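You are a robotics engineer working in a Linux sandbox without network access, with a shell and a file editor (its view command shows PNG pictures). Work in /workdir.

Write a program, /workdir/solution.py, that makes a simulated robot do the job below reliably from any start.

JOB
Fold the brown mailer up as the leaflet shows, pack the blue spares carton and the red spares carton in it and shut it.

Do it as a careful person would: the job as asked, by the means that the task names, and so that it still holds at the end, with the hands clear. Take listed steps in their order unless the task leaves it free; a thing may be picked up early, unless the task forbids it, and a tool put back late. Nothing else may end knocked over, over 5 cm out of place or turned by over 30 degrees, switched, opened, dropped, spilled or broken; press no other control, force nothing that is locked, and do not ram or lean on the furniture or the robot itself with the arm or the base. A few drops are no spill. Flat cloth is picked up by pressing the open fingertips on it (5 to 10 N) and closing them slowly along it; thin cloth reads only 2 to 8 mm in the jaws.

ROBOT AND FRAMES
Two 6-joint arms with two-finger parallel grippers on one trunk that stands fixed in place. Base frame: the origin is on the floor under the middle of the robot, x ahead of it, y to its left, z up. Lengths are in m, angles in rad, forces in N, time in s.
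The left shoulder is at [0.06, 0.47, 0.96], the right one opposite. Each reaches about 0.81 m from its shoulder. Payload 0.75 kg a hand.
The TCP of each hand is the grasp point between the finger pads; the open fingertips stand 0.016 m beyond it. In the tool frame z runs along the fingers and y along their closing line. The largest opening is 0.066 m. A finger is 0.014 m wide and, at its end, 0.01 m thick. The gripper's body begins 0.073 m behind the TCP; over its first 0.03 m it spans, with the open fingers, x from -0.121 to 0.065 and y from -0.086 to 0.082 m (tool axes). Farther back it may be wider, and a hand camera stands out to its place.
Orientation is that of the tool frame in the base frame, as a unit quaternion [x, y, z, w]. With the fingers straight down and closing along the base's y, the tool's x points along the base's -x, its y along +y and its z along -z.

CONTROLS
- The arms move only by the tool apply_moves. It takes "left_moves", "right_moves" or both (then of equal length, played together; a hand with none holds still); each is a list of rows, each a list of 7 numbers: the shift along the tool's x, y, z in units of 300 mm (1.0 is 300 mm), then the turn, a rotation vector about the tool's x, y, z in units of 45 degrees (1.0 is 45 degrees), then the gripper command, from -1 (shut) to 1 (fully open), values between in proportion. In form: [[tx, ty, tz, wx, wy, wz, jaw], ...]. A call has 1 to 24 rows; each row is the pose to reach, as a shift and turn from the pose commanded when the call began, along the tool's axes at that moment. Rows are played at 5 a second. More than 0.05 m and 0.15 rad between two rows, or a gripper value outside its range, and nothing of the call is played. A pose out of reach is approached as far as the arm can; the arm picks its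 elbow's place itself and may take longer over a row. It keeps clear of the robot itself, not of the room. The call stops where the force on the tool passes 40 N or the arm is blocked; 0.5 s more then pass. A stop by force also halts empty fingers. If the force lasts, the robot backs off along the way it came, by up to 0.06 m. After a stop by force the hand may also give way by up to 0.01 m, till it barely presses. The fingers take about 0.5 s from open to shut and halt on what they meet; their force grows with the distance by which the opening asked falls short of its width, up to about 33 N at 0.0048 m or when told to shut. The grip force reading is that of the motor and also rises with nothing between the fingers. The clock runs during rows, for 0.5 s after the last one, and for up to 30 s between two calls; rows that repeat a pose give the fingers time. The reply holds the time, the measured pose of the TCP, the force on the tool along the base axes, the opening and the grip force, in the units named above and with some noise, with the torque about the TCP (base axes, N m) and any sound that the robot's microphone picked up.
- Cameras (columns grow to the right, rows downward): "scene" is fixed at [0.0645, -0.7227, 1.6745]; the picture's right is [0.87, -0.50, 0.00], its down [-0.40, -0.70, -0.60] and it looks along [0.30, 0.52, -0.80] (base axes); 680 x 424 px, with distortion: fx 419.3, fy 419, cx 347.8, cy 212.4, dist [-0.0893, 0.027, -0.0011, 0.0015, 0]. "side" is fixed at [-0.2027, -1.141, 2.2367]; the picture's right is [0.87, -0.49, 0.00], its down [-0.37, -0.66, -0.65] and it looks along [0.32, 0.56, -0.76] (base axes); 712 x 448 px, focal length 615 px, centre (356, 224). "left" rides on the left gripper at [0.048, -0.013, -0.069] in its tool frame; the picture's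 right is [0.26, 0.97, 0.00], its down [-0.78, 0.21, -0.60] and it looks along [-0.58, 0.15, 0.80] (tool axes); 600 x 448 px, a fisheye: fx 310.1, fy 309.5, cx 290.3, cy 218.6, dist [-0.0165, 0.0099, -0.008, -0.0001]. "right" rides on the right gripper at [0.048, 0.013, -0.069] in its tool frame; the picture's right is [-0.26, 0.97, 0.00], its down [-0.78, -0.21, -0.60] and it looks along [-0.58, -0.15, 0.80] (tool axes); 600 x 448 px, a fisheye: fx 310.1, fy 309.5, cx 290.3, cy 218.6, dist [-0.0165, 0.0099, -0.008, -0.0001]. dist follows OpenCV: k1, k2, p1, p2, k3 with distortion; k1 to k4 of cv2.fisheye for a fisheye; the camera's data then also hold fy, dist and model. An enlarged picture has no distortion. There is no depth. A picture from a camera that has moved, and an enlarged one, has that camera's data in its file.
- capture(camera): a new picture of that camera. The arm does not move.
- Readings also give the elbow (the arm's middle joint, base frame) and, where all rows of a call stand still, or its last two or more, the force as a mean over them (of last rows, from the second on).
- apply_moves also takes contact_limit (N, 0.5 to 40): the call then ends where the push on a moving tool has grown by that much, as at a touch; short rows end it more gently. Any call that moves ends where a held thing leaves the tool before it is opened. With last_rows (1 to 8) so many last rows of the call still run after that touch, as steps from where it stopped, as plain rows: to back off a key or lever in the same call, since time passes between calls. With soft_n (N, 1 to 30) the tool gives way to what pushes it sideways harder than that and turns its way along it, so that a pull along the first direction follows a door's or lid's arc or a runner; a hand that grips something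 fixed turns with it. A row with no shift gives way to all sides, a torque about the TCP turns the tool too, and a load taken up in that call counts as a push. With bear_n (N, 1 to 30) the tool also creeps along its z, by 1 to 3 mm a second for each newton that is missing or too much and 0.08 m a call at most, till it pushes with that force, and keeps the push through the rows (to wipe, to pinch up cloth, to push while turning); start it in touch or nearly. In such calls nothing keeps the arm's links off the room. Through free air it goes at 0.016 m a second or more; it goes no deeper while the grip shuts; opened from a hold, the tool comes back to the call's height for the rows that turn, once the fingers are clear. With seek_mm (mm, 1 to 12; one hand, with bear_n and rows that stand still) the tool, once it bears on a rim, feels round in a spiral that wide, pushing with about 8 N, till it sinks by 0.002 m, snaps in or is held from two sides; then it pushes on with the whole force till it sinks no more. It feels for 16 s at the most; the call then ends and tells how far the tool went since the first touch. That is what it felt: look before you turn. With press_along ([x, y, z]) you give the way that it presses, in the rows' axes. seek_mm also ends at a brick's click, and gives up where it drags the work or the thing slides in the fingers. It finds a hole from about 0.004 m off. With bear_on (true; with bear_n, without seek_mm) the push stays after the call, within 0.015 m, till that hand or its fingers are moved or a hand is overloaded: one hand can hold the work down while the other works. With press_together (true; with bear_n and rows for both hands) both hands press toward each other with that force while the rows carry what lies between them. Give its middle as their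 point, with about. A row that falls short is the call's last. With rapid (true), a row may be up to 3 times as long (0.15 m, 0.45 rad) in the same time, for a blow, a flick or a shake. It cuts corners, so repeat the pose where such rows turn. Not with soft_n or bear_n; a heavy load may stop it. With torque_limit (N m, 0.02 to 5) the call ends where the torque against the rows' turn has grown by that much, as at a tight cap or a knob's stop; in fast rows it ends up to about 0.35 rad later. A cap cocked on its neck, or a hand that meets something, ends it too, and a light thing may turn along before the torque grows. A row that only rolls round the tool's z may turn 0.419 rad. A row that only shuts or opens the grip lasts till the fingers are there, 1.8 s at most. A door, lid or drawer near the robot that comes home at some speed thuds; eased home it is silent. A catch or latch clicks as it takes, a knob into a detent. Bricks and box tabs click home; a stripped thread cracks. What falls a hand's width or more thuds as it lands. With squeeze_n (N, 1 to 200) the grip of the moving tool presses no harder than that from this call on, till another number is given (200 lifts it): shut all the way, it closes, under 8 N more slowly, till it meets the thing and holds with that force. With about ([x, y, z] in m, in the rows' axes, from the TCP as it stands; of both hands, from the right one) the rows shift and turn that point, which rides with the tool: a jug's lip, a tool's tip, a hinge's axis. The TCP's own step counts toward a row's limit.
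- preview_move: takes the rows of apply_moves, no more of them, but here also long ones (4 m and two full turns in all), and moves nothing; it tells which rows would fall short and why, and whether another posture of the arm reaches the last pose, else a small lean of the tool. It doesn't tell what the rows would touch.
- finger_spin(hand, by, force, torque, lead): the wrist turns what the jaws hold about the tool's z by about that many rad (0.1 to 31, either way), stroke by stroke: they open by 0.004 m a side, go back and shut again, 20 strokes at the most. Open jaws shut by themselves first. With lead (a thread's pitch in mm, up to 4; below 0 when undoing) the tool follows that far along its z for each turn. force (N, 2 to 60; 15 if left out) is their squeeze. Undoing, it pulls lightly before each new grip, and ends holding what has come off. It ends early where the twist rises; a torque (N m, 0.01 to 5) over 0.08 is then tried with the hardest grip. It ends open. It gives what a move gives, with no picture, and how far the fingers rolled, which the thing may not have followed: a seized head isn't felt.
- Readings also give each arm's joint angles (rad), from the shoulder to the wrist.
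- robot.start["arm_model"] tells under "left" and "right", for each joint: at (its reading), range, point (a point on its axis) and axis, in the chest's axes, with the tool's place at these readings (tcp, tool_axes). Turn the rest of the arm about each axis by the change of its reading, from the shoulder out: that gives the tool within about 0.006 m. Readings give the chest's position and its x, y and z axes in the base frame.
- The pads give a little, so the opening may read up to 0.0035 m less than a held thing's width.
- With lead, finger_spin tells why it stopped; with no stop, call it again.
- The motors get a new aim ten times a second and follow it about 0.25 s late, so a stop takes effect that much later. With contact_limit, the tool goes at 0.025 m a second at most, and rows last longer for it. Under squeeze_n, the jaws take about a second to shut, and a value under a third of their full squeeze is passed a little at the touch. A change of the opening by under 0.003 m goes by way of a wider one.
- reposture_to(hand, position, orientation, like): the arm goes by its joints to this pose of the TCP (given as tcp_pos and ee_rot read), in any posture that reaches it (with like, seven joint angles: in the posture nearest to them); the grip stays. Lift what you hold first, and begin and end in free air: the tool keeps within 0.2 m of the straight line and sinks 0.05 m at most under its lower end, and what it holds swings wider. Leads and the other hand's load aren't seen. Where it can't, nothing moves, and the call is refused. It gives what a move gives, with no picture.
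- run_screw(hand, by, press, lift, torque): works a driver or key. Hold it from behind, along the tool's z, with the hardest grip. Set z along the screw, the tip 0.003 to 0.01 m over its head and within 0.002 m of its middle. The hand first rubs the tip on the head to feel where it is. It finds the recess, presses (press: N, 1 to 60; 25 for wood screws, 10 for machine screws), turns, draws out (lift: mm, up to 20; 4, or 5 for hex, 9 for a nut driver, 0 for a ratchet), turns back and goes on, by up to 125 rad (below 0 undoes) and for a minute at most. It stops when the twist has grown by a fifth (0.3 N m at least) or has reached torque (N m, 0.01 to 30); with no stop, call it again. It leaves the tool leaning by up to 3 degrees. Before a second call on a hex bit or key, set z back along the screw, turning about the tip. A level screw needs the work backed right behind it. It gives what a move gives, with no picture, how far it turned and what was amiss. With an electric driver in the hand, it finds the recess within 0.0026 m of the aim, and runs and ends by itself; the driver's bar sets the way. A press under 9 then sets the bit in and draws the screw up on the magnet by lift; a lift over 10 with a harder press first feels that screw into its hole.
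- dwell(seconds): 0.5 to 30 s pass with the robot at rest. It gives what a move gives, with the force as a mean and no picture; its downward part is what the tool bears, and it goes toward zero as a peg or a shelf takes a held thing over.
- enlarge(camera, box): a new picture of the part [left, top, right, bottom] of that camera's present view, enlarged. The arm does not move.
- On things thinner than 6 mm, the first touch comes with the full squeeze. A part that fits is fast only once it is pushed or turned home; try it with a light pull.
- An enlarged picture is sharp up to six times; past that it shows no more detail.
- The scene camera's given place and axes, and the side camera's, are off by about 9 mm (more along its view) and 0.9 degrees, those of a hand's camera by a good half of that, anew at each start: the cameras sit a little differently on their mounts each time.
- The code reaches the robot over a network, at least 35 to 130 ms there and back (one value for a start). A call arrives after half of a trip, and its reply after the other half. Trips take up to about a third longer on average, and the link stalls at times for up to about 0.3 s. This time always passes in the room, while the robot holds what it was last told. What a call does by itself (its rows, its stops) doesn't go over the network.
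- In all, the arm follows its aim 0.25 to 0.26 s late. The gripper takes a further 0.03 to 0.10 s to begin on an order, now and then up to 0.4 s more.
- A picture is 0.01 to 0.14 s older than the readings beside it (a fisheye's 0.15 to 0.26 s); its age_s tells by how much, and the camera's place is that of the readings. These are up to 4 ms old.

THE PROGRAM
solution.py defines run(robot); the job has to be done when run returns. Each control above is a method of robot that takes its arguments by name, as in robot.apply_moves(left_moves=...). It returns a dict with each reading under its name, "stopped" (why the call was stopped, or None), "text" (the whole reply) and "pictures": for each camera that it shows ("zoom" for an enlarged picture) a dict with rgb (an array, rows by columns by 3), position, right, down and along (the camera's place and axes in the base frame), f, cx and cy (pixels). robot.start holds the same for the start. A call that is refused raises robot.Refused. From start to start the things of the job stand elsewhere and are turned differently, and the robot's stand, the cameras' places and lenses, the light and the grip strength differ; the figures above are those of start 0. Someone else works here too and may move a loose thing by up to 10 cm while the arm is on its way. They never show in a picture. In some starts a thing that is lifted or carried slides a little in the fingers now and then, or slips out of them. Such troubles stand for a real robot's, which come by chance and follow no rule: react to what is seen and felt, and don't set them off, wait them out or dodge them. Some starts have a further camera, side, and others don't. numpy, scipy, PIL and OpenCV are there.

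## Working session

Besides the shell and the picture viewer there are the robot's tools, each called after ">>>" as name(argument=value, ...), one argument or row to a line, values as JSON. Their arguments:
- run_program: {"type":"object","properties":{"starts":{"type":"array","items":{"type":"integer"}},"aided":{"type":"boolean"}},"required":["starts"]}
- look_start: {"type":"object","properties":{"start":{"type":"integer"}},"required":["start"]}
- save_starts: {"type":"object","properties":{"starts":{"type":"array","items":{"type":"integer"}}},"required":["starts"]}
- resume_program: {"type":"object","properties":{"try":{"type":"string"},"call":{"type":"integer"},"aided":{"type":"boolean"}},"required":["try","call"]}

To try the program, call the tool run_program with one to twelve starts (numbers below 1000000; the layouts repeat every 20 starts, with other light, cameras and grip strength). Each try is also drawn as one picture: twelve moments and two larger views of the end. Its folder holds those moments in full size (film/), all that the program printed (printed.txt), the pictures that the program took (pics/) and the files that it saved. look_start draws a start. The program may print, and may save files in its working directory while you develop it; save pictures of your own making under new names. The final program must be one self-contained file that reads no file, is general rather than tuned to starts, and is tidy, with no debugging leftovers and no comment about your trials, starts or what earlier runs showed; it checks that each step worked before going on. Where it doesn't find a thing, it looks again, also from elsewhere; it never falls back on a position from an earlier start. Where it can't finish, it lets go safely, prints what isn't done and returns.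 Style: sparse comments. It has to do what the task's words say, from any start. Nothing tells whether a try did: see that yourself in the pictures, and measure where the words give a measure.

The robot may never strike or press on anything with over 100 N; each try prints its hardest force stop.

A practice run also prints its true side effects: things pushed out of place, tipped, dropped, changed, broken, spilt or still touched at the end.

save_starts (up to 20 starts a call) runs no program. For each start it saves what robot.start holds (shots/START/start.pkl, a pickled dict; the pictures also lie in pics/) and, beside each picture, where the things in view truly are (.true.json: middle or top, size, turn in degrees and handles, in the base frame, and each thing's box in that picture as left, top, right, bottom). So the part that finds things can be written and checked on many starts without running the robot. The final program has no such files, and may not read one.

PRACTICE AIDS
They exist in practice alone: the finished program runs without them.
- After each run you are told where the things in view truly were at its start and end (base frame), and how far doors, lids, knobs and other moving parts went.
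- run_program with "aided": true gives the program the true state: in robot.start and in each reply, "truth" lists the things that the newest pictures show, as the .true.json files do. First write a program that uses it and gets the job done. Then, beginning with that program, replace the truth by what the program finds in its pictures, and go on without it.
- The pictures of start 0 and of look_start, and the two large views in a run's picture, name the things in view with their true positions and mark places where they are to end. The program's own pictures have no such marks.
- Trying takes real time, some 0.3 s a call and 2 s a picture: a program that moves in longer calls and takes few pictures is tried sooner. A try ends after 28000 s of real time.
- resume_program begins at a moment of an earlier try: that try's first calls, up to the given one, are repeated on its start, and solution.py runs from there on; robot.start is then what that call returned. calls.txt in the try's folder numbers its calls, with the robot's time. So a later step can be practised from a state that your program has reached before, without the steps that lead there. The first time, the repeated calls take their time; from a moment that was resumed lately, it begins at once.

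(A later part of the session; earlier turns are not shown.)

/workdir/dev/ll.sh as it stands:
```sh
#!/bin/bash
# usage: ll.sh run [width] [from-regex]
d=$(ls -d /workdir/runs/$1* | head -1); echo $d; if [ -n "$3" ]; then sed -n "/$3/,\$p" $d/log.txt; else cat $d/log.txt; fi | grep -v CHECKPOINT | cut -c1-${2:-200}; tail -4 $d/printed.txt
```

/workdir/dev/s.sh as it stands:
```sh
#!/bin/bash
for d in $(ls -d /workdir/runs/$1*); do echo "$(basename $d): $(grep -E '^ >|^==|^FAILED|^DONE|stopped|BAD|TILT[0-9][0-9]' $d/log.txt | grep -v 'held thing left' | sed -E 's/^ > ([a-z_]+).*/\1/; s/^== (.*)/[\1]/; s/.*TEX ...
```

>>> run_program(
  starts=[637,304,216,800,801,802,803,805],
  aided=true,
)

```text
start 637: the program ran to its end; ended at 707 s after 312 calls; force stops 0; side effects: none; picture: runs/078_start637/film.png
truly, at the start (base frame, m): brown mailer middle [0.37, 0.008, 0.741], turned 47.0 degrees; blue spares carton middle [0.591, -0.102, 0.748], turned -75.0 degrees; brown mailer inside top [0.368, 0.011, 0.743], turned 47.0 degrees; red spares carton middle [0.666, -0.18, 0.748], turned 34.0 degrees; fifth rib middle [0.459, -0.373, 0.762], turned 0.0 degrees; third rib middle [0.491, -0.369, 0.762], turned 0.0 degrees; seventh rib middle [0.523, -0.377, 0.762], turned 0.0 degrees; first rib middle [0.555, -0.365, 0.762], turned 0.0 degrees; brown mailer left front ear middle [0.352, -0.128, 0.741], turned to -0.0 degrees (shut 90.0, open 0.0); fourth rib middle [0.587, -0.371, 0.762], turned 0.0 degrees; rib holder middle [0.555, -0.38, 0.749], turned 0.0 degrees; sixth rib middle [0.619, -0.375, 0.762], turned 0.0 degrees; brown mailer front wall middle [0.429, -0.047, 0.741], turned to 0.0 degrees (shut 90.0, open 0.0); brown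 mailer back wall middle [0.311, 0.063, 0.741], turned to -0.0 degrees (shut 90.0, open 0.0); brown mailer lid middle [0.254, 0.117, 0.741], turned to -0.0 degrees (shut 90.0, open 0.0); second rib middle [0.651, -0.367, 0.762], turned 0.0 degrees
truly, at the end (base frame, m): brown mailer middle [0.359, 0.06, 0.741], turned -91.0 degrees; blue spares carton middle [0.589, -0.129, 0.748], turned -71.0 degrees; brown mailer inside top [0.363, 0.06, 0.743], turned -91.0 degrees; red spares carton middle [0.666, -0.18, 0.748], turned 34.0 degrees; brown mailer left lid wing middle [0.411, 0.162, 0.849], turned to 1.1 degrees (shut 90.0, open 0.0); brown mailer right lid wing middle [0.407, -0.044, 0.849], turned to 0.8 degrees (shut 90.0, open 0.0); brown mailer left wall top middle [0.36, 0.15, 0.8], turned to 82.2 degrees (shut 90.0, open 0.0); brown mailer right wall top middle [0.357, -0.031, 0.8], turned to 82.6 degrees (shut 90.0, open 0.0); brown mailer left outer wall middle [0.36, 0.153, 0.771], turned to 89.5 degrees (shut 90.0, open 0.0); brown mailer left front ear middle [0.33, 0.15, 0.77], turned to 89.4 degrees (shut 90.0, open 0.0); brown mailer left inner wall middle [0.36, 0.146, 0.772], turned to 97.1 degrees (shut 90.0, open 0.0); brown mailer right outer wall middle [0.357, -0.034, 0.771], turned to 89.5 degrees (shut 90.0, open 0.0); brown mailer left back ear middle [0.391, 0.149, 0.771], turned to 89.5 degrees (shut 90.0, open 0.0); brown mailer right inner wall middle [0.357, -0.027, 0.772], turned to 96.7 degrees (shut 90.0, open 0.0); brown mailer right front ear middle [0.327, -0.03, 0.77], turned to 89.4 degrees (shut 90.0, open 0.0); brown mailer right back ear middle [0.388, -0.031, 0.771], turned to 89.4 degrees (shut 90.0, open 0.0)
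truly, parts that move: brown mailer left front ear turns from 90 (shut) to 0 (open) degrees: -0 at the start, -33.1 to 168.8 on the way, 89.4 at the end; brown mailer front wall turns from 90 (shut) to 0 (open) degrees: 0 at the start, 0 to 148.1 on the way, 87.9 at the end; brown mailer back wall turns from 90 (shut) to 0 (open) degrees: -0 at the start, -0.1 to 148.3 on the way, 85.4 at the end; brown mailer lid turns from 90 (shut) to 0 (open) degrees: -0 at the start, -0.1 to 28.1 on the way, 10.9 at the end; brown mailer right lid wing turns from 90 (shut) to 0 (open) degrees: 0 at the start, 0 to 2.4 on the way, 0.8 at the end; brown mailer right back ear turns from 90 (shut) to 0 (open) degrees: 0 at the start, -27.8 to 161.4 on the way, 89.4 at the end; brown mailer tuck flap turns from 90 (shut) to 0 (open) degrees: -0 at the start, -0.1 to 5.4 on the way, 0.5 at the end; brown mailer left outer wall turns from 90 (shut) to 0 (open) degrees: -0 at the start, -0 to 90.6 on the way, 89.5 at the end

start 304: the program ran to its end; ended at 632 s after 290 calls; force stops 1, the hardest at 40 N; side effects: none; picture: runs/078_start304/film.png
truly, at the start (base frame, m): brown mailer middle [0.318, 0.091, 0.741], turned -91.0 degrees; blue spares carton middle [0.46, -0.129, 0.748], turned 98.0 degrees; brown mailer inside top [0.322, 0.09, 0.743], turned -91.0 degrees; red spares carton middle [0.529, -0.168, 0.748], turned -59.0 degrees; brown mailer right inner wall middle [0.313, -0.096, 0.741], turned to -0.0 degrees (shut 90.0, open 0.0); brown mailer right wall top middle [0.314, -0.064, 0.741], turned to -0.0 degrees (shut 90.0, open 0.0); brown mailer right outer wall middle [0.315, -0.032, 0.741], turned to -0.0 degrees (shut 90.0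, open 0.0); brown mailer right back ear middle [0.394, -0.024, 0.741], turned to 0.0 degrees (shut 90.0, open 0.0); brown mailer right front ear middle [0.236, -0.02, 0.741], turned to -0.0 degrees (shut 90.0, open 0.0); brown mailer left outer wall middle [0.32, 0.213, 0.741], turned to -0.0 degrees (shut 90.0, open 0.0); brown mailer left wall top middle [0.321, 0.245, 0.741], turned to -0.0 degrees (shut 90.0, open 0.0); brown mailer left front ear middle [0.241, 0.205, 0.741], turned to -0.0 degrees (shut 90.0, open 0.0); brown mailer right lid wing middle [0.475, -0.016, 0.741], turned to 0.0 degrees (shut 90.0, open 0.0); brown mailer left back ear middle [0.399, 0.201, 0.741], turned to 0.0 degrees (shut 90.0, open 0.0); brown mailer front wall middle [0.237, 0.092, 0.741], turned to -0.0 degrees (shut 90.0, open 0.0); brown mailer left inner wall middle [0.322, 0.277, 0.741], turned to -0.0 degrees (shut 90.0, open 0.0)
truly, at the end (base frame, m): brown mailer middle [0.371, 0.06, 0.741], turned -91.0 degrees; blue spares carton middle [0.557, -0.07, 0.748], turned 98.0 degrees; brown mailer inside top [0.375, 0.06, 0.743], turned -91.0 degrees; red spares carton middle [0.529, -0.168, 0.748], turned -59.0 degrees; brown mailer left lid wing middle [0.423, 0.162, 0.849], turned to 1.1 degrees (shut 90.0, open 0.0); brown mailer right lid wing middle [0.418, -0.044, 0.849], turned to 0.7 degrees (shut 90.0, open 0.0); brown mailer left wall top middle [0.373, 0.151, 0.8], turned to 87.9 degrees (shut 90.0, open 0.0); brown mailer right wall top middle [0.369, -0.03, 0.8], turned to 80.2 degrees (shut 90.0, open 0.0); brown mailer left outer wall middle [0.373, 0.154, 0.771], turned to 89.5 degrees (shut 90.0, open 0.0); brown mailer left front ear middle [0.343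, 0.151, 0.77], turned to 89.4 degrees (shut 90.0, open 0.0); brown mailer left inner wall middle [0.373, 0.147, 0.772], turned to 91.4 degrees (shut 90.0, open 0.0); brown mailer right outer wall middle [0.369, -0.033, 0.771], turned to 89.6 degrees (shut 90.0, open 0.0); brown mailer left back ear middle [0.404, 0.15, 0.77], turned to 89.4 degrees (shut 90.0, open 0.0); brown mailer right inner wall middle [0.369, -0.026, 0.772], turned to 99.0 degrees (shut 90.0, open 0.0); brown mailer right front ear middle [0.339, -0.029, 0.77], turned to 89.4 degrees (shut 90.0, open 0.0); brown mailer right back ear middle [0.399, -0.03, 0.77], turned to 89.4 degrees (shut 90.0, open 0.0)
truly, parts that move: brown mailer right inner wall turns from 90 (shut) to 0 (open) degrees: -0 at the start, -0 to 108.7 on the way, 99 at the end; brown mailer right wall top turns from 90 (shut) to 0 (open) degrees: -0 at the start, -0.5 to 95.7 on the way, 80.2 at the end; brown mailer right outer wall turns from 90 (shut) to 0 (open) degrees: -0 at the start, -0.6 to 90.6 on the way, 89.6 at the end; brown mailer right back ear turns from 90 (shut) to 0 (open) degrees: 0 at the start, -25.2 to 165.7 on the way, 89.4 at the end; brown mailer right front ear turns from 90 (shut) to 0 (open) degrees: -0 at the start, -39.2 to 172 on the way, 89.4 at the end; brown mailer left outer wall turns from 90 (shut) to 0 (open) degrees: -0 at the start, -0 to 90.6 on the way, 89.5 at the end; brown mailer left wall top turns from 90 (shut) to 0 (open) degrees: -0 at the start, -0.4 to 96.8 on the way, 87.9 at the end; brown mailer left front ear turns from 90 (shut) to 0 (open) degrees: -0 at the start, -39.2 to 167.7 on the way, 89.4 at the end

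start 216: the program ran to its end; ended at 708 s after 329 calls; force stops 0; side effects: none; picture: runs/078_start216/film.png
truly, at the start (base frame, m): brown mailer middle [0.316, 0.06, 0.741], turned -82.0 degrees; blue spares carton middle [0.68, -0.157, 0.748], turned -30.0 degrees; brown mailer inside top [0.32, 0.061, 0.743], turned -82.0 degrees; red spares carton middle [0.618, -0.054, 0.748], turned 175.0 degrees; brown mailer back wall middle [0.395, 0.072, 0.741], turned to -0.0 degrees (shut 90.0, open 0.0); wing jig middle [0.539, -0.67, 0.763], turned -90.0 degrees; brown mailer left outer wall middle [0.298, 0.181, 0.741], turned to -0.0 degrees (shut 90.0, open 0.0); brown mailer left back ear middle [0.377, 0.183, 0.741], turned to 0.0 degrees (shut 90.0, open 0.0); brown mailer front wall middle [0.236, 0.048, 0.741], turned to 0.0 degrees (shut 90.0, open 0.0); brown mailer left wall top middle [0.293, 0.213, 0.741], turned to -0.0 degrees (shut 90.0, open 0.0); brown mailer left front ear middle [0.221, 0.16, 0.741], turned to -0.0 degrees (shut 90.0, open 0.0); brown mailer lid middle [0.473, 0.083, 0.741], turned to -0.0 degrees (shut 90.0, open 0.0); brown mailer left lid wing middle [0.459, 0.185, 0.741], turned to 0.0 degrees (shut 90.0, open 0.0); brown mailer left inner wall middle [0.288, 0.244, 0.741], turned to -0.0 degrees (shut 90.0, open 0.0); brown mailer right back ear middle [0.41, -0.04, 0.741], turned to 0.0 degrees (shut 90.0, open 0.0); brown mailer right outer wall middle [0.333, -0.061, 0.741], turned to -0.0 degrees (shut 90.0, open 0.0)
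truly, at the end (base frame, m): brown mailer middle [0.364, 0.06, 0.741], turned -90.0 degrees; blue spares carton middle [0.635, -0.152, 0.748], turned -30.0 degrees; brown mailer inside top [0.368, 0.06, 0.743], turned -90.0 degrees; red spares carton middle [0.591, -0.081, 0.748], turned 174.0 degrees; brown mailer left lid wing middle [0.426, 0.162, 0.849], turned to 1.0 degrees (shut 90.0, open 0.0); brown mailer right lid wing middle [0.425, -0.044, 0.849], turned to 1.1 degrees (shut 90.0, open 0.0); brown mailer left wall top middle [0.365, 0.15, 0.8], turned to 80.1 degrees (shut 90.0, open 0.0); brown mailer right wall top middle [0.364, -0.031, 0.8], turned to 84.0 degrees (shut 90.0, open 0.0); brown mailer left outer wall middle [0.365, 0.153, 0.771], turned to 89.6 degrees (shut 90.0, open 0.0); brown mailer left front ear middle [0.334, 0.15, 0.77], turned to 89.4 degrees (shut 90.0, open 0.0); brown mailer left inner wall middle [0.365, 0.146, 0.772], turned to 99.1 degrees (shut 90.0, open 0.0); brown mailer right outer wall middle [0.363, -0.034, 0.771], turned to 89.5 degrees (shut 90.0, open 0.0); brown mailer left back ear middle [0.397, 0.15, 0.771], turned to 89.4 degrees (shut 90.0, open 0.0); brown mailer right front ear middle [0.333, -0.03, 0.77], turned to 89.4 degrees (shut 90.0, open 0.0); brown mailer right inner wall middle [0.364, -0.027, 0.772], turned to 95.3 degrees (shut 90.0, open 0.0); brown mailer right back ear middle [0.396, -0.031, 0.771], turned to 89.4 degrees (shut 90.0, open 0.0)
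truly, parts that move: brown mailer back wall turns from 90 (shut) to 0 (open) degrees: -0 at the start, -0 to 144.8 on the way, 83.9 at the end; brown mailer left outer wall turns from 90 (shut) to 0 (open) degrees: -0 at the start, -0.1 to 90.8 on the way, 89.6 at the end; brown mailer left back ear turns from 90 (shut) to 0 (open) degrees: 0 at the start, -19.1 to 164.5 on the way, 89.4 at the end; brown mailer front wall turns from 90 (shut) to 0 (open) degrees: 0 at the start, 0 to 146.7 on the way, 87.5 at the end; brown mailer left wall top turns from 90 (shut) to 0 (open) degrees: -0 at the start, -1.2 to 90.5 on the way, 80.1 at the end; brown mailer left front ear turns from 90 (shut) to 0 (open) degrees: -0 at the start, -27.9 to 165.4 on the way, 89.4 at the end; brown mailer lid turns from 90 (shut) to 0 (open) degrees: -0 at the start, -1.1 to 11.8 on the way, 1.1 at the end; brown mailer left lid wing turns from 90 (shut) to 0 (open) degrees: 0 at the start, 0 to 1.3 on the way, 1 at the end

start 800: the program ran to its end; ended at 828 s after 384 calls; force stops 1, the hardest at 40 N; side effects: none; picture: runs/078_start800/film.png
truly, at the start (base frame, m): brown mailer middle [0.394, 0.149, 0.741], turned -70.0 degrees; blue spares carton middle [0.54, -0.163, 0.748], turned 89.0 degrees; brown mailer inside top [0.397, 0.15, 0.743], turned -70.0 degrees; red spares carton middle [0.564, -0.001, 0.748], turned 158.0 degrees; brown mailer left front ear middle [0.281, 0.228, 0.741], turned to -0.0 degrees (shut 90.0, open 0.0); brown mailer front wall middle [0.318, 0.122, 0.741], turned to 0.0 degrees (shut 90.0, open 0.0); brown mailer right front ear middle [0.357, 0.016, 0.741], turned to -0.0 degrees (shut 90.0, open 0.0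); brown mailer left outer wall middle [0.352, 0.264, 0.741], turned to -0.0 degrees (shut 90.0, open 0.0); brown mailer right inner wall middle [0.457, -0.026, 0.741], turned to -0.0 degrees (shut 90.0, open 0.0); brown mailer left wall top middle [0.341, 0.295, 0.741], turned to -0.0 degrees (shut 90.0, open 0.0); brown mailer right wall top middle [0.446, 0.003, 0.741], turned to -0.0 degrees (shut 90.0, open 0.0); brown mailer left inner wall middle [0.33, 0.324, 0.741], turned to -0.0 degrees (shut 90.0, open 0.0); brown mailer right outer wall middle [0.435, 0.034, 0.741], turned to -0.0 degrees (shut 90.0, open 0.0); brown mailer left back ear middle [0.43, 0.282, 0.741], turned to 0.0 degrees (shut 90.0, open 0.0); brown mailer back wall middle [0.469, 0.176, 0.741], turned to -0.0 degrees (shut 90.0, open 0.0); brown mailer right back ear middle [0.506, 0.07, 0.741], turned to 0.0 degrees (shut 90.0, open 0.0)
truly, at the end (base frame, m): brown mailer middle [0.38, 0.079, 0.741], turned -90.0 degrees; blue spares carton middle [0.54, -0.163, 0.748], turned 89.0 degrees; brown mailer inside top [0.384, 0.079, 0.743], turned -90.0 degrees; red spares carton middle [0.566, -0.05, 0.748], turned 158.0 degrees; brown mailer left lid wing middle [0.436, 0.182, 0.85], turned to -1.3 degrees (shut 90.0, open 0.0); brown mailer right lid wing middle [0.436, -0.024, 0.85], turned to 1.0 degrees (shut 90.0, open 0.0); brown mailer right wall top middle [0.381, -0.051, 0.791], turned to 29.6 degrees (shut 90.0, open 0.0); brown mailer right inner wall middle [0.381, -0.026, 0.806], turned to 72.7 degrees (shut 90.0, open 0.0); brown mailer left inner wall middle [0.38, 0.265, 0.742], turned to 0.2 degrees (shut 90.0, open 0.0); brown mailer right outer wall middle [0.381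, -0.032, 0.765], turned to 52.3 degrees (shut 90.0, open 0.0); brown mailer left wall top middle [0.38, 0.234, 0.742], turned to 0.1 degrees (shut 90.0, open 0.0); brown mailer right front ear middle [0.35, -0.007, 0.77], turned to 99.8 degrees (shut 90.0, open 0.0); brown mailer left front ear middle [0.349, 0.165, 0.77], turned to 98.2 degrees (shut 90.0, open 0.0); brown mailer left back ear middle [0.411, 0.167, 0.771], turned to 93.3 degrees (shut 90.0, open 0.0); brown mailer right back ear middle [0.412, -0.01, 0.771], turned to 93.6 degrees (shut 90.0, open 0.0); brown mailer left outer wall middle [0.38, 0.201, 0.742], turned to 0.1 degrees (shut 90.0, open 0.0)
truly, parts that move: brown mailer left front ear turns from 90 (shut) to 0 (open) degrees: -0 at the start, -27.9 to 171.4 on the way, 98.2 at the end; brown mailer front wall turns from 90 (shut) to 0 (open) degrees: 0 at the start, 0 to 146.7 on the way, 87.3 at the end; brown mailer right front ear turns from 90 (shut) to 0 (open) degrees: -0 at the start, -27.9 to 172 on the way, 99.8 at the end; brown mailer left outer wall turns from 90 (shut) to 0 (open) degrees: -0 at the start, -0.6 to 1.2 on the way, 0.1 at the end; brown mailer right inner wall turns from 90 (shut) to 0 (open) degrees: -0 at the start, -0 to 122.9 on the way, 72.7 at the end; brown mailer left wall top turns from 90 (shut) to 0 (open) degrees: -0 at the start, -0.4 to 0.4 on the way, 0.1 at the end; brown mailer right wall top turns from 90 (shut) to 0 (open) degrees: -0 at the start, -0.4 to 71.8 on the way, 29.6 at the end; brown mailer left inner wall turns from 90 (shut) to 0 (open) degrees: -0 at the start, -0 to 0.4 on the way, 0.2 at the end
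FAILED lock_left the mailer could not be held

start 801: the program ran to its end; ended at 876 s after 427 calls; force stops 0; side effects: none; picture: runs/078_start801/film.png
truly, at the start (base frame, m): brown mailer middle [0.385, 0.196, 0.741], turned -85.0 degrees; blue spares carton middle [0.545, -0.174, 0.748], turned -113.0 degrees; brown mailer inside top [0.389, 0.196, 0.743], turned -85.0 degrees; red spares carton middle [0.545, -0.029, 0.748], turned 107.0 degrees; wing jig middle [0.539, -0.62, 0.763], turned -90.0 degrees; brown mailer left back ear middle [0.453, 0.315, 0.741], turned to 0.0 degrees (shut 90.0, open 0.0); brown mailer left outer wall middle [0.373, 0.318, 0.741], turned to -0.0 degrees (shut 90.0, open 0.0); brown mailer left wall top middle [0.37, 0.35, 0.741], turned to -0.0 degrees (shut 90.0, open 0.0); brown mailer left inner wall middle [0.367, 0.381, 0.741], turned to -0.0 degrees (shut 90.0, open 0.0); brown mailer left lid wing middle [0.534, 0.313, 0.741], turned to 0.0 degrees (shut 90.0, open 0.0); brown mailer left front ear middle [0.296, 0.3, 0.741], turned to -0.0 degrees (shut 90.0, open 0.0); brown mailer back wall middle [0.465, 0.203, 0.741], turned to -0.0 degrees (shut 90.0, open 0.0); brown mailer lid middle [0.544, 0.211, 0.741], turned to -0.0 degrees (shut 90.0, open 0.0); brown mailer front wall middle [0.305, 0.188, 0.741], turned to 0.0 degrees (shut 90.0, open 0.0); folded orange t-shirt middle [0.385, 0.545, 0.771], turned -89.0 degrees; spruce spar middle [0.7, -0.62, 0.761], turned -90.0 degrees
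truly, at the end (base frame, m): brown mailer middle [0.373, 0.092, 0.741], turned -91.0 degrees; blue spares carton middle [0.545, -0.174, 0.748], turned -113.0 degrees; brown mailer inside top [0.377, 0.092, 0.743], turned -91.0 degrees; red spares carton middle [0.545, -0.029, 0.748], turned 107.0 degrees; brown mailer right lid wing middle [0.427, -0.012, 0.85], turned to -1.0 degrees (shut 90.0, open 0.0); brown mailer left lid wing middle [0.431, 0.194, 0.85], turned to -1.2 degrees (shut 90.0, open 0.0); brown mailer right inner wall middle [0.371, -0.017, 0.811], turned to 76.7 degrees (shut 90.0, open 0.0); brown mailer right wall top middle [0.37, -0.039, 0.791], turned to 14.1 degrees (shut 90.0, open 0.0); brown mailer right outer wall middle [0.371, -0.019, 0.765], turned to 52.2 degrees (shut 90.0, open 0.0); brown mailer left inner wall middle [0.376, 0.278, 0.743], turned to 0.8 degrees (shut 90.0, open 0.0); brown mailer right front ear middle [0.341, 0.004, 0.77], turned to 92.9 degrees (shut 90.0, open 0.0); brown mailer left wall top middle [0.376, 0.247, 0.742], turned to 0.9 degrees (shut 90.0, open 0.0); brown mailer left front ear middle [0.344, 0.18, 0.77], turned to 94.7 degrees (shut 90.0, open 0.0); brown mailer right back ear middle [0.402, 0.002, 0.771], turned to 91.6 degrees (shut 90.0, open 0.0); brown mailer left back ear middle [0.406, 0.18, 0.771], turned to 92.4 degrees (shut 90.0, open 0.0); brown mailer left outer wall middle [0.375, 0.214, 0.742], turned to 0.6 degrees (shut 90.0, open 0.0)
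truly, parts that move: brown mailer left back ear turns from 90 (shut) to 0 (open) degrees: 0 at the start, -22.2 to 162 on the way, 92.4 at the end; brown mailer left outer wall turns from 90 (shut) to 0 (open) degrees: -0 at the start, -0.5 to 1.6 on the way, 0.6 at the end; brown mailer left wall top turns from 90 (shut) to 0 (open) degrees: -0 at the start, -0.4 to 1.2 on the way, 0.9 at the end; brown mailer left inner wall turns from 90 (shut) to 0 (open) degrees: -0 at the start, -0 to 0.9 on the way, 0.8 at the end; brown mailer left lid wing turns from 90 (shut) to 0 (open) degrees: 0 at the start, -2.9 to 2.3 on the way, -1.2 at the end; brown mailer left front ear turns from 90 (shut) to 0 (open) degrees: -0 at the start, -33.2 to 165.8 on the way, 94.7 at the end; brown mailer back wall turns from 90 (shut) to 0 (open) degrees: -0 at the start, -0 to 146 on the way, 85.6 at the end; brown mailer lid turns from 90 (shut) to 0 (open) degrees: -0 at the start, -0 to 17.8 on the way, 4.2 at the end
FAILED lock_right the right wall would not lock

start 802: the program ran to its end; ended at 937 s after 440 calls; force stops 0; side effects: none; picture: runs/078_start802/film.png
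truly, at the start (base frame, m): brown mailer middle [0.348, 0.133, 0.741], turned -55.0 degrees; blue spares carton middle [0.419, -0.15, 0.748], turned 30.0 degrees; brown mailer inside top [0.351, 0.135, 0.743], turned -55.0 degrees; red spares carton middle [0.581, -0.14, 0.748], turned 97.0 degrees; brown mailer front wall middle [0.282, 0.087, 0.741], turned to 0.0 degrees (shut 90.0, open 0.0); brown mailer right front ear middle [0.347, -0.005, 0.741], turned to -0.0 degrees (shut 90.0, open 0.0); brown mailer left outer wall middle [0.278, 0.234, 0.741], turned to -0.0 degrees (shut 90.0, open 0.0); brown mailer back wall middle [0.414, 0.179, 0.741], turned to -0.0 degrees (shut 90.0, open 0.0); brown mailer left front ear middle [0.219, 0.18, 0.741], turned to -0.0 degrees (shut 90.0, open 0.0); brown mailer left back ear middle [0.349, 0.27, 0.741], turned to 0.0 degrees (shut 90.0, open 0.0); brown mailer left wall top middle [0.26, 0.26, 0.741], turned to -0.0 degrees (shut 90.0, open 0.0); brown mailer right inner wall middle [0.454, -0.02, 0.741], turned to -0.0 degrees (shut 90.0, open 0.0); brown mailer right wall top middle [0.436, 0.005, 0.741], turned to -0.0 degrees (shut 90.0, open 0.0); brown mailer right outer wall middle [0.418, 0.032, 0.741], turned to -0.0 degrees (shut 90.0, open 0.0); brown mailer left inner wall middle [0.242, 0.286, 0.741], turned to -0.0 degrees (shut 90.0, open 0.0); brown mailer right back ear middle [0.477, 0.085, 0.741], turned to 0.0 degrees (shut 90.0, open 0.0)
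truly, at the end (base frame, m): brown mailer middle [0.37, 0.057, 0.741], turned -90.0 degrees; blue spares carton middle [0.443, -0.186, 0.748], turned 32.0 degrees; brown mailer inside top [0.374, 0.057, 0.743], turned -90.0 degrees; red spares carton middle [0.581, -0.14, 0.748], turned 97.0 degrees; brown mailer left lid wing middle [0.428, 0.161, 0.849], turned to -1.2 degrees (shut 90.0, open 0.0); brown mailer right lid wing middle [0.43, -0.046, 0.849], turned to -1.1 degrees (shut 90.0, open 0.0); brown mailer right inner wall middle [0.37, -0.05, 0.811], turned to 67.3 degrees (shut 90.0, open 0.0); brown mailer right wall top middle [0.371, -0.072, 0.791], turned to 24.0 degrees (shut 90.0, open 0.0); brown mailer left inner wall middle [0.369, 0.243, 0.743], turned to 0.7 degrees (shut 90.0, open 0.0); brown mailer right outer wall middle [0.37, -0.054, 0.765], turned to 52.5 degrees (shut 90.0, open 0.0); brown mailer left wall top middle [0.369, 0.212, 0.742], turned to 0.6 degrees (shut 90.0, open 0.0); brown mailer left front ear middle [0.338, 0.145, 0.771], turned to 95.7 degrees (shut 90.0, open 0.0); brown mailer right front ear middle [0.339, -0.032, 0.771], turned to 91.6 degrees (shut 90.0, open 0.0); brown mailer left back ear middle [0.401, 0.145, 0.771], turned to 96.0 degrees (shut 90.0, open 0.0); brown mailer right back ear middle [0.402, -0.03, 0.771], turned to 96.9 degrees (shut 90.0, open 0.0); brown mailer left outer wall middle [0.369, 0.18, 0.742], turned to 0.6 degrees (shut 90.0, open 0.0)
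truly, parts that move: brown mailer front wall turns from 90 (shut) to 0 (open) degrees: 0 at the start, 0 to 148.6 on the way, 85.3 at the end; brown mailer right front ear turns from 90 (shut) to 0 (open) degrees: -0 at the start, -35.2 to 171.5 on the way, 91.6 at the end; brown mailer left outer wall turns from 90 (shut) to 0 (open) degrees: -0 at the start, -0.4 to 1.2 on the way, 0.6 at the end; brown mailer back wall turns from 90 (shut) to 0 (open) degrees: -0 at the start, -0 to 145.7 on the way, 86.9 at the end; brown mailer left front ear turns from 90 (shut) to 0 (open) degrees: -0 at the start, -35.2 to 167.6 on the way, 95.7 at the end; brown mailer left back ear turns from 90 (shut) to 0 (open) degrees: 0 at the start, -21.5 to 167 on the way, 96 at the end; brown mailer left wall top turns from 90 (shut) to 0 (open) degrees: -0 at the start, -0.6 to 1.1 on the way, 0.6 at the end; brown mailer right inner wall turns from 90 (shut) to 0 (open) degrees: -0 at the start, -0 to 122.5 on the way, 67.3 at the end
FAILED lock_right the right wall would not lock

start 803: the program ran to its end; ended at 603 s after 258 calls; force stops 1, the hardest at 40 N; side effects: none; picture: runs/078_start803/film.png
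truly, at the start (base frame, m): brown mailer middle [0.448, 0.164, 0.741], turned -71.0 degrees; blue spares carton middle [0.406, -0.142, 0.748], turned -35.0 degrees; brown mailer inside top [0.452, 0.165, 0.743], turned -71.0 degrees; red spares carton middle [0.627, -0.076, 0.748], turned 154.0 degrees; brown mailer front wall middle [0.372, 0.138, 0.741], turned to 0.0 degrees (shut 90.0, open 0.0); brown mailer left front ear middle [0.336, 0.244, 0.741], turned to -0.0 degrees (shut 90.0, open 0.0); brown mailer left outer wall middle [0.407, 0.28, 0.741], turned to -0.0 degrees (shut 90.0, open 0.0); brown mailer right front ear middle [0.41, 0.032, 0.741], turned to -0.0 degrees (shut 90.0, open 0.0); brown mailer left wall top middle [0.397, 0.31, 0.741], turned to -0.0 degrees (shut 90.0, open 0.0); brown mailer left inner wall middle [0.386, 0.34, 0.741], turned to -0.0 degrees (shut 90.0, open 0.0); brown mailer right inner wall middle [0.509, -0.012, 0.741], turned to -0.0 degrees (shut 90.0, open 0.0); brown mailer right wall top middle [0.499, 0.018, 0.741], turned to -0.0 degrees (shut 90.0, open 0.0); brown mailer back wall middle [0.524, 0.191, 0.741], turned to -0.0 degrees (shut 90.0, open 0.0); brown mailer right outer wall middle [0.488, 0.048, 0.741], turned to -0.0 degrees (shut 90.0, open 0.0); brown mailer left back ear middle [0.485, 0.296, 0.741], turned to 0.0 degrees (shut 90.0, open 0.0); brown mailer right back ear middle [0.56, 0.084, 0.741], turned to 0.0 degrees (shut 90.0, open 0.0)
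truly, at the end (base frame, m): brown mailer middle [0.292, 0.062, 0.792], turned -79.0 degrees; blue spares carton middle [0.489, -0.157, 0.748], turned -36.0 degrees; brown mailer inside top [0.294, 0.062, 0.788], turned -79.0 degrees; red spares carton middle [0.627, -0.076, 0.748], turned 154.0 degrees; brown mailer right wall top middle [0.364, -0.055, 0.804], turned to 37.8 degrees (shut 90.0, open 0.0); brown mailer right front ear middle [0.332, -0.023, 0.834], turned to 86.5 degrees (shut 90.0, open 0.0); brown mailer left front ear middle [0.296, 0.152, 0.834], turned to 95.4 degrees (shut 90.0, open 0.0); brown mailer right outer wall middle [0.336, -0.043, 0.797], turned to 52.5 degrees (shut 90.0, open 0.0); brown mailer right inner wall middle [0.37, -0.026, 0.806], turned to 72.3 degrees (shut 90.0, open 0.0); brown mailer left inner wall middle [0.258, 0.245, 0.792], turned to 1.0 degrees (shut 90.0, open 0.0); brown mailer left wall top middle [0.263, 0.214, 0.792], turned to 1.2 degrees (shut 90.0, open 0.0); brown mailer left outer wall middle [0.268, 0.182, 0.792], turned to 1.2 degrees (shut 90.0, open 0.0); brown mailer left back ear middle [0.314, 0.156, 0.764], turned to 94.7 degrees (shut 90.0, open 0.0); brown mailer left lid wing middle [0.39, 0.187, 0.742], turned to 1.3 degrees (shut 90.0, open 0.0); brown mailer right back ear middle [0.349, -0.02, 0.764], turned to 85.5 degrees (shut 90.0, open 0.0); brown mailer front wall middle [0.304, 0.064, 0.855], turned to 76.5 degrees (shut 90.0, open 0.0)
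truly, parts that move: brown mailer front wall turns from 90 (shut) to 0 (open) degrees: 0 at the start, 0 to 146.9 on the way, 76.5 at the end; brown mailer left front ear turns from 90 (shut) to 0 (open) degrees: -0 at the start, -27.9 to 165.9 on the way, 95.4 at the end; brown mailer left outer wall turns from 90 (shut) to 0 (open) degrees: -0 at the start, -0 to 1.5 on the way, 1.2 at the end; brown mailer right front ear turns from 90 (shut) to 0 (open) degrees: -0 at the start, -27.9 to 171 on the way, 86.5 at the end; brown mailer left wall top turns from 90 (shut) to 0 (open) degrees: -0 at the start, -0.4 to 1.2 on the way, 1.2 at the end; brown mailer left inner wall turns from 90 (shut) to 0 (open) degrees: -0 at the start, -0 to 1 on the way, 1 at the end; brown mailer right inner wall turns from 90 (shut) to 0 (open) degrees: -0 at the start, -0 to 123 on the way, 72.3 at the end; brown mailer right wall top turns from 90 (shut) to 0 (open) degrees: -0 at the start, -0.4 to 72.2 on the way, 37.8 at the end
FAILED lock_right the mailer could not be made out

start 805: the program ran to its end; ended at 889 s after 423 calls; force stops 0; side effects: none; picture: runs/078_start805/film.png
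truly, at the start (base frame, m): brown mailer middle [0.338, 0.092, 0.741], turned -92.0 degrees; blue spares carton middle [0.583, -0.126, 0.748], turned -164.0 degrees; brown mailer inside top [0.342, 0.091, 0.743], turned -92.0 degrees; red spares carton middle [0.487, -0.104, 0.748], turned 35.0 degrees; brown mailer left outer wall middle [0.343, 0.214, 0.741], turned to -0.0 degrees (shut 90.0, open 0.0); brown mailer left front ear middle [0.264, 0.207, 0.741], turned to -0.0 degrees (shut 90.0, open 0.0); brown mailer left wall top middle [0.344, 0.246, 0.741], turned to -0.0 degrees (shut 90.0, open 0.0); brown mailer front wall middle [0.258, 0.095, 0.741], turned to 0.0 degrees (shut 90.0, open 0.0); brown mailer left back ear middle [0.422, 0.201, 0.741], turned to 0.0 degrees (shut 90.0, open 0.0); brown mailer left inner wall middle [0.345, 0.278, 0.741], turned to -0.0 degrees (shut 90.0, open 0.0); brown mailer back wall middle [0.419, 0.089, 0.741], turned to -0.0 degrees (shut 90.0, open 0.0); wing jig middle [0.539, -0.62, 0.763], turned -90.0 degrees; brown mailer left lid wing middle [0.502, 0.189, 0.741], turned to 0.0 degrees (shut 90.0, open 0.0); brown mailer right front ear middle [0.255, -0.018, 0.741], turned to -0.0 degrees (shut 90.0, open 0.0); brown mailer right outer wall middle [0.334, -0.031, 0.741], turned to -0.0 degrees (shut 90.0, open 0.0); brown mailer lid middle [0.498, 0.086, 0.741], turned to -0.0 degrees (shut 90.0, open 0.0)
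truly, at the end (base frame, m): brown mailer middle [0.365, 0.054, 0.741], turned -91.0 degrees; blue spares carton middle [0.583, -0.126, 0.748], turned -164.0 degrees; brown mailer inside top [0.369, 0.054, 0.743], turned -91.0 degrees; red spares carton middle [0.54, -0.059, 0.748], turned 36.0 degrees; brown mailer right lid wing middle [0.428, -0.05, 0.849], turned to -1.2 degrees (shut 90.0, open 0.0); brown mailer left lid wing middle [0.431, 0.156, 0.849], turned to -1.2 degrees (shut 90.0, open 0.0); brown mailer right inner wall middle [0.364, -0.051, 0.808], turned to 72.3 degrees (shut 90.0, open 0.0); brown mailer right wall top middle [0.364, -0.075, 0.791], turned to 25.1 degrees (shut 90.0, open 0.0); brown mailer right outer wall middle [0.364, -0.057, 0.765], turned to 52.7 degrees (shut 90.0, open 0.0); brown mailer left inner wall middle [0.368, 0.241, 0.742], turned to 0.2 degrees (shut 90.0, open 0.0); brown mailer left wall top middle [0.368, 0.209, 0.742], turned to 0.3 degrees (shut 90.0, open 0.0); brown mailer right front ear middle [0.334, -0.033, 0.77], turned to 96.1 degrees (shut 90.0, open 0.0); brown mailer left front ear middle [0.336, 0.143, 0.77], turned to 95.4 degrees (shut 90.0, open 0.0); brown mailer right back ear middle [0.396, -0.036, 0.771], turned to 90.9 degrees (shut 90.0, open 0.0); brown mailer left back ear middle [0.399, 0.142, 0.771], turned to 93.8 degrees (shut 90.0, open 0.0); brown mailer left outer wall middle [0.367, 0.177, 0.742], turned to 0.4 degrees (shut 90.0, open 0.0)
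truly, parts that move: brown mailer left outer wall turns from 90 (shut) to 0 (open) degrees: -0 at the start, -0.3 to 1.9 on the way, 0.4 at the end; brown mailer left front ear turns from 90 (shut) to 0 (open) degrees: -0 at the start, -27.9 to 166.9 on the way, 95.4 at the end; brown mailer left wall top turns from 90 (shut) to 0 (open) degrees: -0 at the start, -0.4 to 0.6 on the way, 0.3 at the end; brown mailer front wall turns from 90 (shut) to 0 (open) degrees: 0 at the start, 0 to 147 on the way, 87.5 at the end; brown mailer left back ear turns from 90 (shut) to 0 (open) degrees: 0 at the start, -20.3 to 163.8 on the way, 93.8 at the end; brown mailer left inner wall turns from 90 (shut) to 0 (open) degrees: -0 at the start, -0 to 0.4 on the way, 0.2 at the end; brown mailer back wall turns from 90 (shut) to 0 (open) degrees: -0 at the start, -0 to 145.2 on the way, 83.8 at the end; brown mailer left lid wing turns from 90 (shut) to 0 (open) degrees: 0 at the start, -3.9 to 2 on the way, -1.2 at the end
FAILED lock_right the right wall would not lock
```

```bash
cd /workdir; dev/s.sh 078 | sed 's/.*\[square_ends\]/.../'; for s in 800 801 805 803; do dev/ll.sh 078_start$s 210 '== lock_right' | grep -v 'TEXT.*held thing' | sed -n '1p;8,21p' | sed -E 's/ l[BF]E=[0-9]+//g'; done
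```

```text
... right_wall*2 [lock_right] lift_side*2 roll_side pinch_side [lock_left] lift_side roll_side shift roll_side pinch_side DONE t 708.0 calls 329
... right_wall*2 [lock_right] lift_side roll_side pinch_side [lock_left] lift_side roll_side pinch_side DONE t 632.0 calls 290
... right_wall*2 [lock_right] shift lift_side roll_side pinch_side [lock_left] lift_side roll_side pinch_side DONE t 706.4 calls 312
... right_wall [lock_right] shift lift_side roll_side pinch_side right_wall shift roll_side pinch_side shift roll_side [lock_left] shift <342 stopped in row 23 (right hand): the force on the tool passed i> shift FAILED the mailer could not be held t 815.9
... right_wall [lock_right] shift lift_side roll_side pinch_side right_wall shift roll_side*2 pinch_side shift roll_side pinch_side shift roll_side*2 pinch_side shift roll_side pinch_side FAILED the right wall would not lock t 866.5
... right_wall [lock_right] shift lift_side roll_side pinch_side right_wall shift roll_side pinch_side shift roll_side shift roll_side pinch_side shift roll_side*2 pinch_side shift roll_side FAILED the right wall would not lock t 926.9
... right_wall [lock_right] lift_side roll_side pinch_side <226 stopped in row 7 (right hand): the force on the tool passed i> BAD:o062 BAD:o063 BAD:o064 BAD:o065 FAILED the mailer could not be made out t 582.8
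... right_wall [lock_right] shift lift_side*2 roll_side pinch_side right_wall shift roll_side shift roll_side pinch_side shift roll_side shift roll_side pinch_side shift roll_side FAILED the right wall would not lock t 879.5
/workdir/runs/078_start800
## o052 212 OK 0.83 at [367, 62, 0] moved [1, 1, 0]  err -3 2 0 B=73 F=88 Lid=5 T=-3 rBE=93 rFE=100
 > lift_side -1
   w052 touch r [-24.2, -222.8, -0.1] e [-2.2, 0.1, -0.6] w 0.0 g 25.0 B=74 F=87 Lid=4 rBE=94 rFE=100  | box err -3 2 0.2 tilt 0
   w053 stroke r [-24.4, -165.1, 99.8] e [-2.4, -0.1, -1.5] w 0.0 g 25.2 B=74 F=87 rBE=93 rFE=100 rI=14 rO=43 rTp=17  | box err -3 2 0.2 tilt 0
## o054 220 OK 0.84 at [367, 61, 0] moved [0, 0, 0]  err -3 3 0 B=73 F=88 Lid=5 rBE=94 rFE=100 rO=18 rTp=4
 > roll_side -1
   w055 outer up r [-12.6, -105.9, 84.1] e [-3.3, -1.8, -2.1] w 41.7 g 0.0 B=74 F=87 rBE=93 rFE=100 rI=12 rO=91 rTp=18  | box err -3 3 0.2 tilt 0
   w056 over r [-7.9, -75.2, 57.5] e [0.2, -1.3, -3.1] w 41.9 g 0.1 B=74 F=87 rBE=102 rFE=102 rI=20 rO=91 rTp=70  | box err -3 3 0.2 tilt 0
 > pinch_side -1
   w057 astride r [-14.0, -80.3, 26.7] e [-0.0, 4.7, 4.7] w 20.8 g 8.1 B=74 F=87 Lid=4 rBE=89 rFE=91 rI=109 rO=89 rTp=52  | box err -4 8 0.2 tilt 0
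   w058 pinch r [-12.6, -87.9, 21.7] e [1.4, 1.9, 8.7] w 12.0 g 11.8 B=76 F=87 Lid=4 rBE=90 rFE=90 rI=123 rO=90 rTp=51  | box err -4 4 0.2 tilt 0
   w059 pinch r [-13.6, -91.4, 15.0] e [0.4, -1.4, 2.0] w 10.1 g 11.2 B=77 F=87 Lid=4 rBE=90 rFE=90 rI=122 rO=90 rTp=56  | box err -6 2 0.2 tilt 0
 > right_wall back 1 76
   detour left [348.3, 261.2, 915.3]
/workdir/runs/078_start801
## o050 198 OK 0.85 at [367, 61, 0] moved [0, 1, 0]  err 1 2 0 B=73 F=89 Lid=6 rBE=92 rFE=99
 > lift_side -1
   w050 touch r [-19.8, -230.3, 1.2] e [2.2, -7.4, 0.7] w 0.0 g 23.3 B=73 F=88 Lid=6 rBE=92 rFE=99  | box err 1 2 0.1 tilt 0
   w051 stroke r [-23.1, -165.7, 100.9] e [-1.1, -0.6, -0.3] w 0.0 g 23.9 B=73 F=88 rBE=92 rFE=99 rI=13 rO=44 rTp=14  | box err 1 3 0.1 tilt 0
## o052 206 OK 0.87 at [367, 61, 0] moved [0, 0, 0]  err 1 3 0 B=73 F=89 Lid=6 rBE=92 rFE=99 rO=17 rTp=3
 > roll_side -1
   w053 outer up r [-13.1, -107.4, 83.6] e [-3.7, -2.3, -3.1] w 41.8 g 0.0 B=73 F=88 rBE=92 rFE=99 rI=12 rO=91 rTp=15  | box err 1 3 0.2 tilt 0
   w054 over r [-8.8, -76.7, 57.3] e [-0.7, -2.7, -3.2] w 41.9 g 0.1 B=74 F=88 rBE=102 rFE=102 rI=22 rO=91 rTp=70  | box err 1 3 0.2 tilt 0
 > pinch_side -1
   w055 astride r [-14.7, -79.6, 25.9] e [-0.7, 5.4, 3.9] w 21.2 g 8.6 B=74 F=88 Lid=5 rBE=89 rFE=91 rI=108 rO=89 rTp=53  | box err 0 7 1.2 tilt 0
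   w056 pinch r [-12.8, -87.3, 19.8] e [1.2, 2.4, 6.8] w 12.4 g 11.2 B=75 F=88 Lid=5 rBE=90 rFE=90 rI=123 rO=90 rTp=51  | box err 0 3 1.2 tilt 0
   w057 pinch r [-16.1, -92.3, 12.0] e [-2.1, -2.3, -1.0] w 11.3 g 11.1 B=76 F=88 Lid=5 rBE=90 rFE=90 rI=122 rO=90 rTp=54  | box err -2 -2 0.2 tilt 0
 > right_wall back 1 76
   detour left [347.2, 261.3, 915.0]
/workdir/runs/078_start805
## o056 221 OK 0.85 at [368, 61, 0] moved [0, 0, 0]  err -5 -5 0 B=72 F=88 rBE=93 rFE=98
 > lift_side -1
   w056 touch r [-24.4, -222.2, 0.5] e [-2.4, 0.7, 0.0] w 0.0 g 22.7 B=72 F=88 rBE=93 rFE=98  | box err -5 -5 -0.9 tilt 0
   w057 stroke r [-25.4, -163.2, 101.0] e [-3.4, 1.9, -0.2] w 0.0 g 23.5 B=72 F=88 rBE=93 rFE=98 rO=7 rTp=-2  | box err -5 -5 -0.9 tilt 0
## o058 229 OK 0.84 at [368, 61, 0] moved [0, 0, 0]  err -5 -5 -1 B=72 F=88 rBE=93 rFE=99 rO=6
 > lift_side -1
   w058 touch r [-25.1, -222.2, 1.7] e [-3.1, 3.7, 0.7] w 0.1 g 24.4 B=72 F=88 rBE=93 rFE=98 rO=7 rTp=-2  | box err -5 -5 -0.9 tilt 0
   w059 stroke r [-25.3, -164.9, 91.5] e [-3.3, 0.6, -0.2] w 0.1 g 24.3 B=72 F=88 rBE=93 rFE=98 rI=11 rO=47 rTp=12  | box err -5 -5 -0.9 tilt 0
## o060 237 OK 0.88 at [368, 60, 0] moved [0, -1, 0]  err -5 -4 -1 B=72 F=88 rBE=94 rFE=99 rO=20 rTp=3
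 > roll_side -1
   w061 outer up r [-12.4, -106.0, 85.0] e [-3.0, -0.6, -1.8] w 41.5 g 0.1 B=72 F=87 rBE=93 rFE=100 rI=12 rO=91 rTp=16  | box err -5 -4 0.1 tilt 0
   w062 over r [-7.6, -75.6, 58.8] e [0.5, -1.6, -1.7] w 41.9 g 0.0 B=73 F=87 rBE=102 rFE=101 rI=20 rO=91 rTp=70  | box err -5 -4 0.1 tilt 0
 > pinch_side -1
   w063 astride r [-12.4, -80.1, 29.4] e [1.6, 4.9, 7.4] w 21.9 g 9.4 B=72 F=87 rBE=90 rFE=93 rI=106 rO=90 rTp=52  | box err -6 -1 -0.9 tilt 0
/workdir/runs/078_start803
## o055 211 OK 0.88 at [376, 61, 1] moved [0, 0, 0]  err 5 -3 -0 B=71 F=88 rBE=94 rFE=102 rO=20
 > roll_side -1
   w056 outer up r [-11.8, -106.7, 85.2] e [-2.3, -1.0, -1.8] w 41.6 g 0.0 B=72 F=87 rBE=93 rFE=99 rI=11 rO=91 rTp=16  | box err 5 -3 -0.2 tilt 0
   w057 over r [-7.1, -75.9, 58.5] e [1.0, -2.0, -2.0] w 42.0 g 0.1 B=72 F=87 rBE=102 rFE=100 rI=19 rO=91 rTp=70  | box err 5 -3 -0.2 tilt 0
 > pinch_side -1
   w058 astride r [-12.0, -80.8, 27.2] e [2.0, 4.2, 5.2] w 22.0 g 11.4 B=72 F=87 rBE=89 rFE=92 rI=110 rO=89 rTp=49  | box err 3 0 0.8 tilt 0
   w059 pinch r [-12.5, -86.1, 26.7] e [1.5, 3.7, 13.7] w 17.1 g 19.5 B=72 F=87 rBE=89 rFE=91 rI=115 rO=90 rTp=51  | box err 2 -3 0.8 tilt 0
   w060 pinch r [-11.3, -86.9, 19.1] e [2.7, 3.1, 6.1] w 12.0 g 13.6 B=74 F=87 rBE=90 rFE=90 rI=123 rO=90 rTp=52  | box err 4 -2 0.8 tilt 0
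   TEXT 226 stopped in row 7 (right hand): the force on the tool passed its limit at 40 N (the readings are from after the stop); the commanded pose is now the measured one
   w061 STOPPED a move was cut short l [-17.7, 198.9, 179.0] e [2.3, -1.1, 4.0] w 65.9 g 0.2 B=74 F=87 rBE=90 rFE=90 rI=123 rO=90 rTp=48  | box err 5 -5 -0.2 tilt 0
   detour left [354.8, 259.1, 918.6]
   detour right [367.6, -27.9, 748.7]
## o062 240 BAD 0.12 at [376, 61, 1] moved [0, 0, 0]  err -84 1 10 TILT76 B=71 F=88(76) rBE=94(85) rFE=102(86) rI=66(72) rO=52 rTp=40
## o063 244 BAD 0.15 at [376, 61, 1] moved [0, 0, 0]  err -84 1 10 TILT76 B=71 F=88(76) rBE=94(85) rFE=102(86) rI=66(72) rO=52 rTp=40
```

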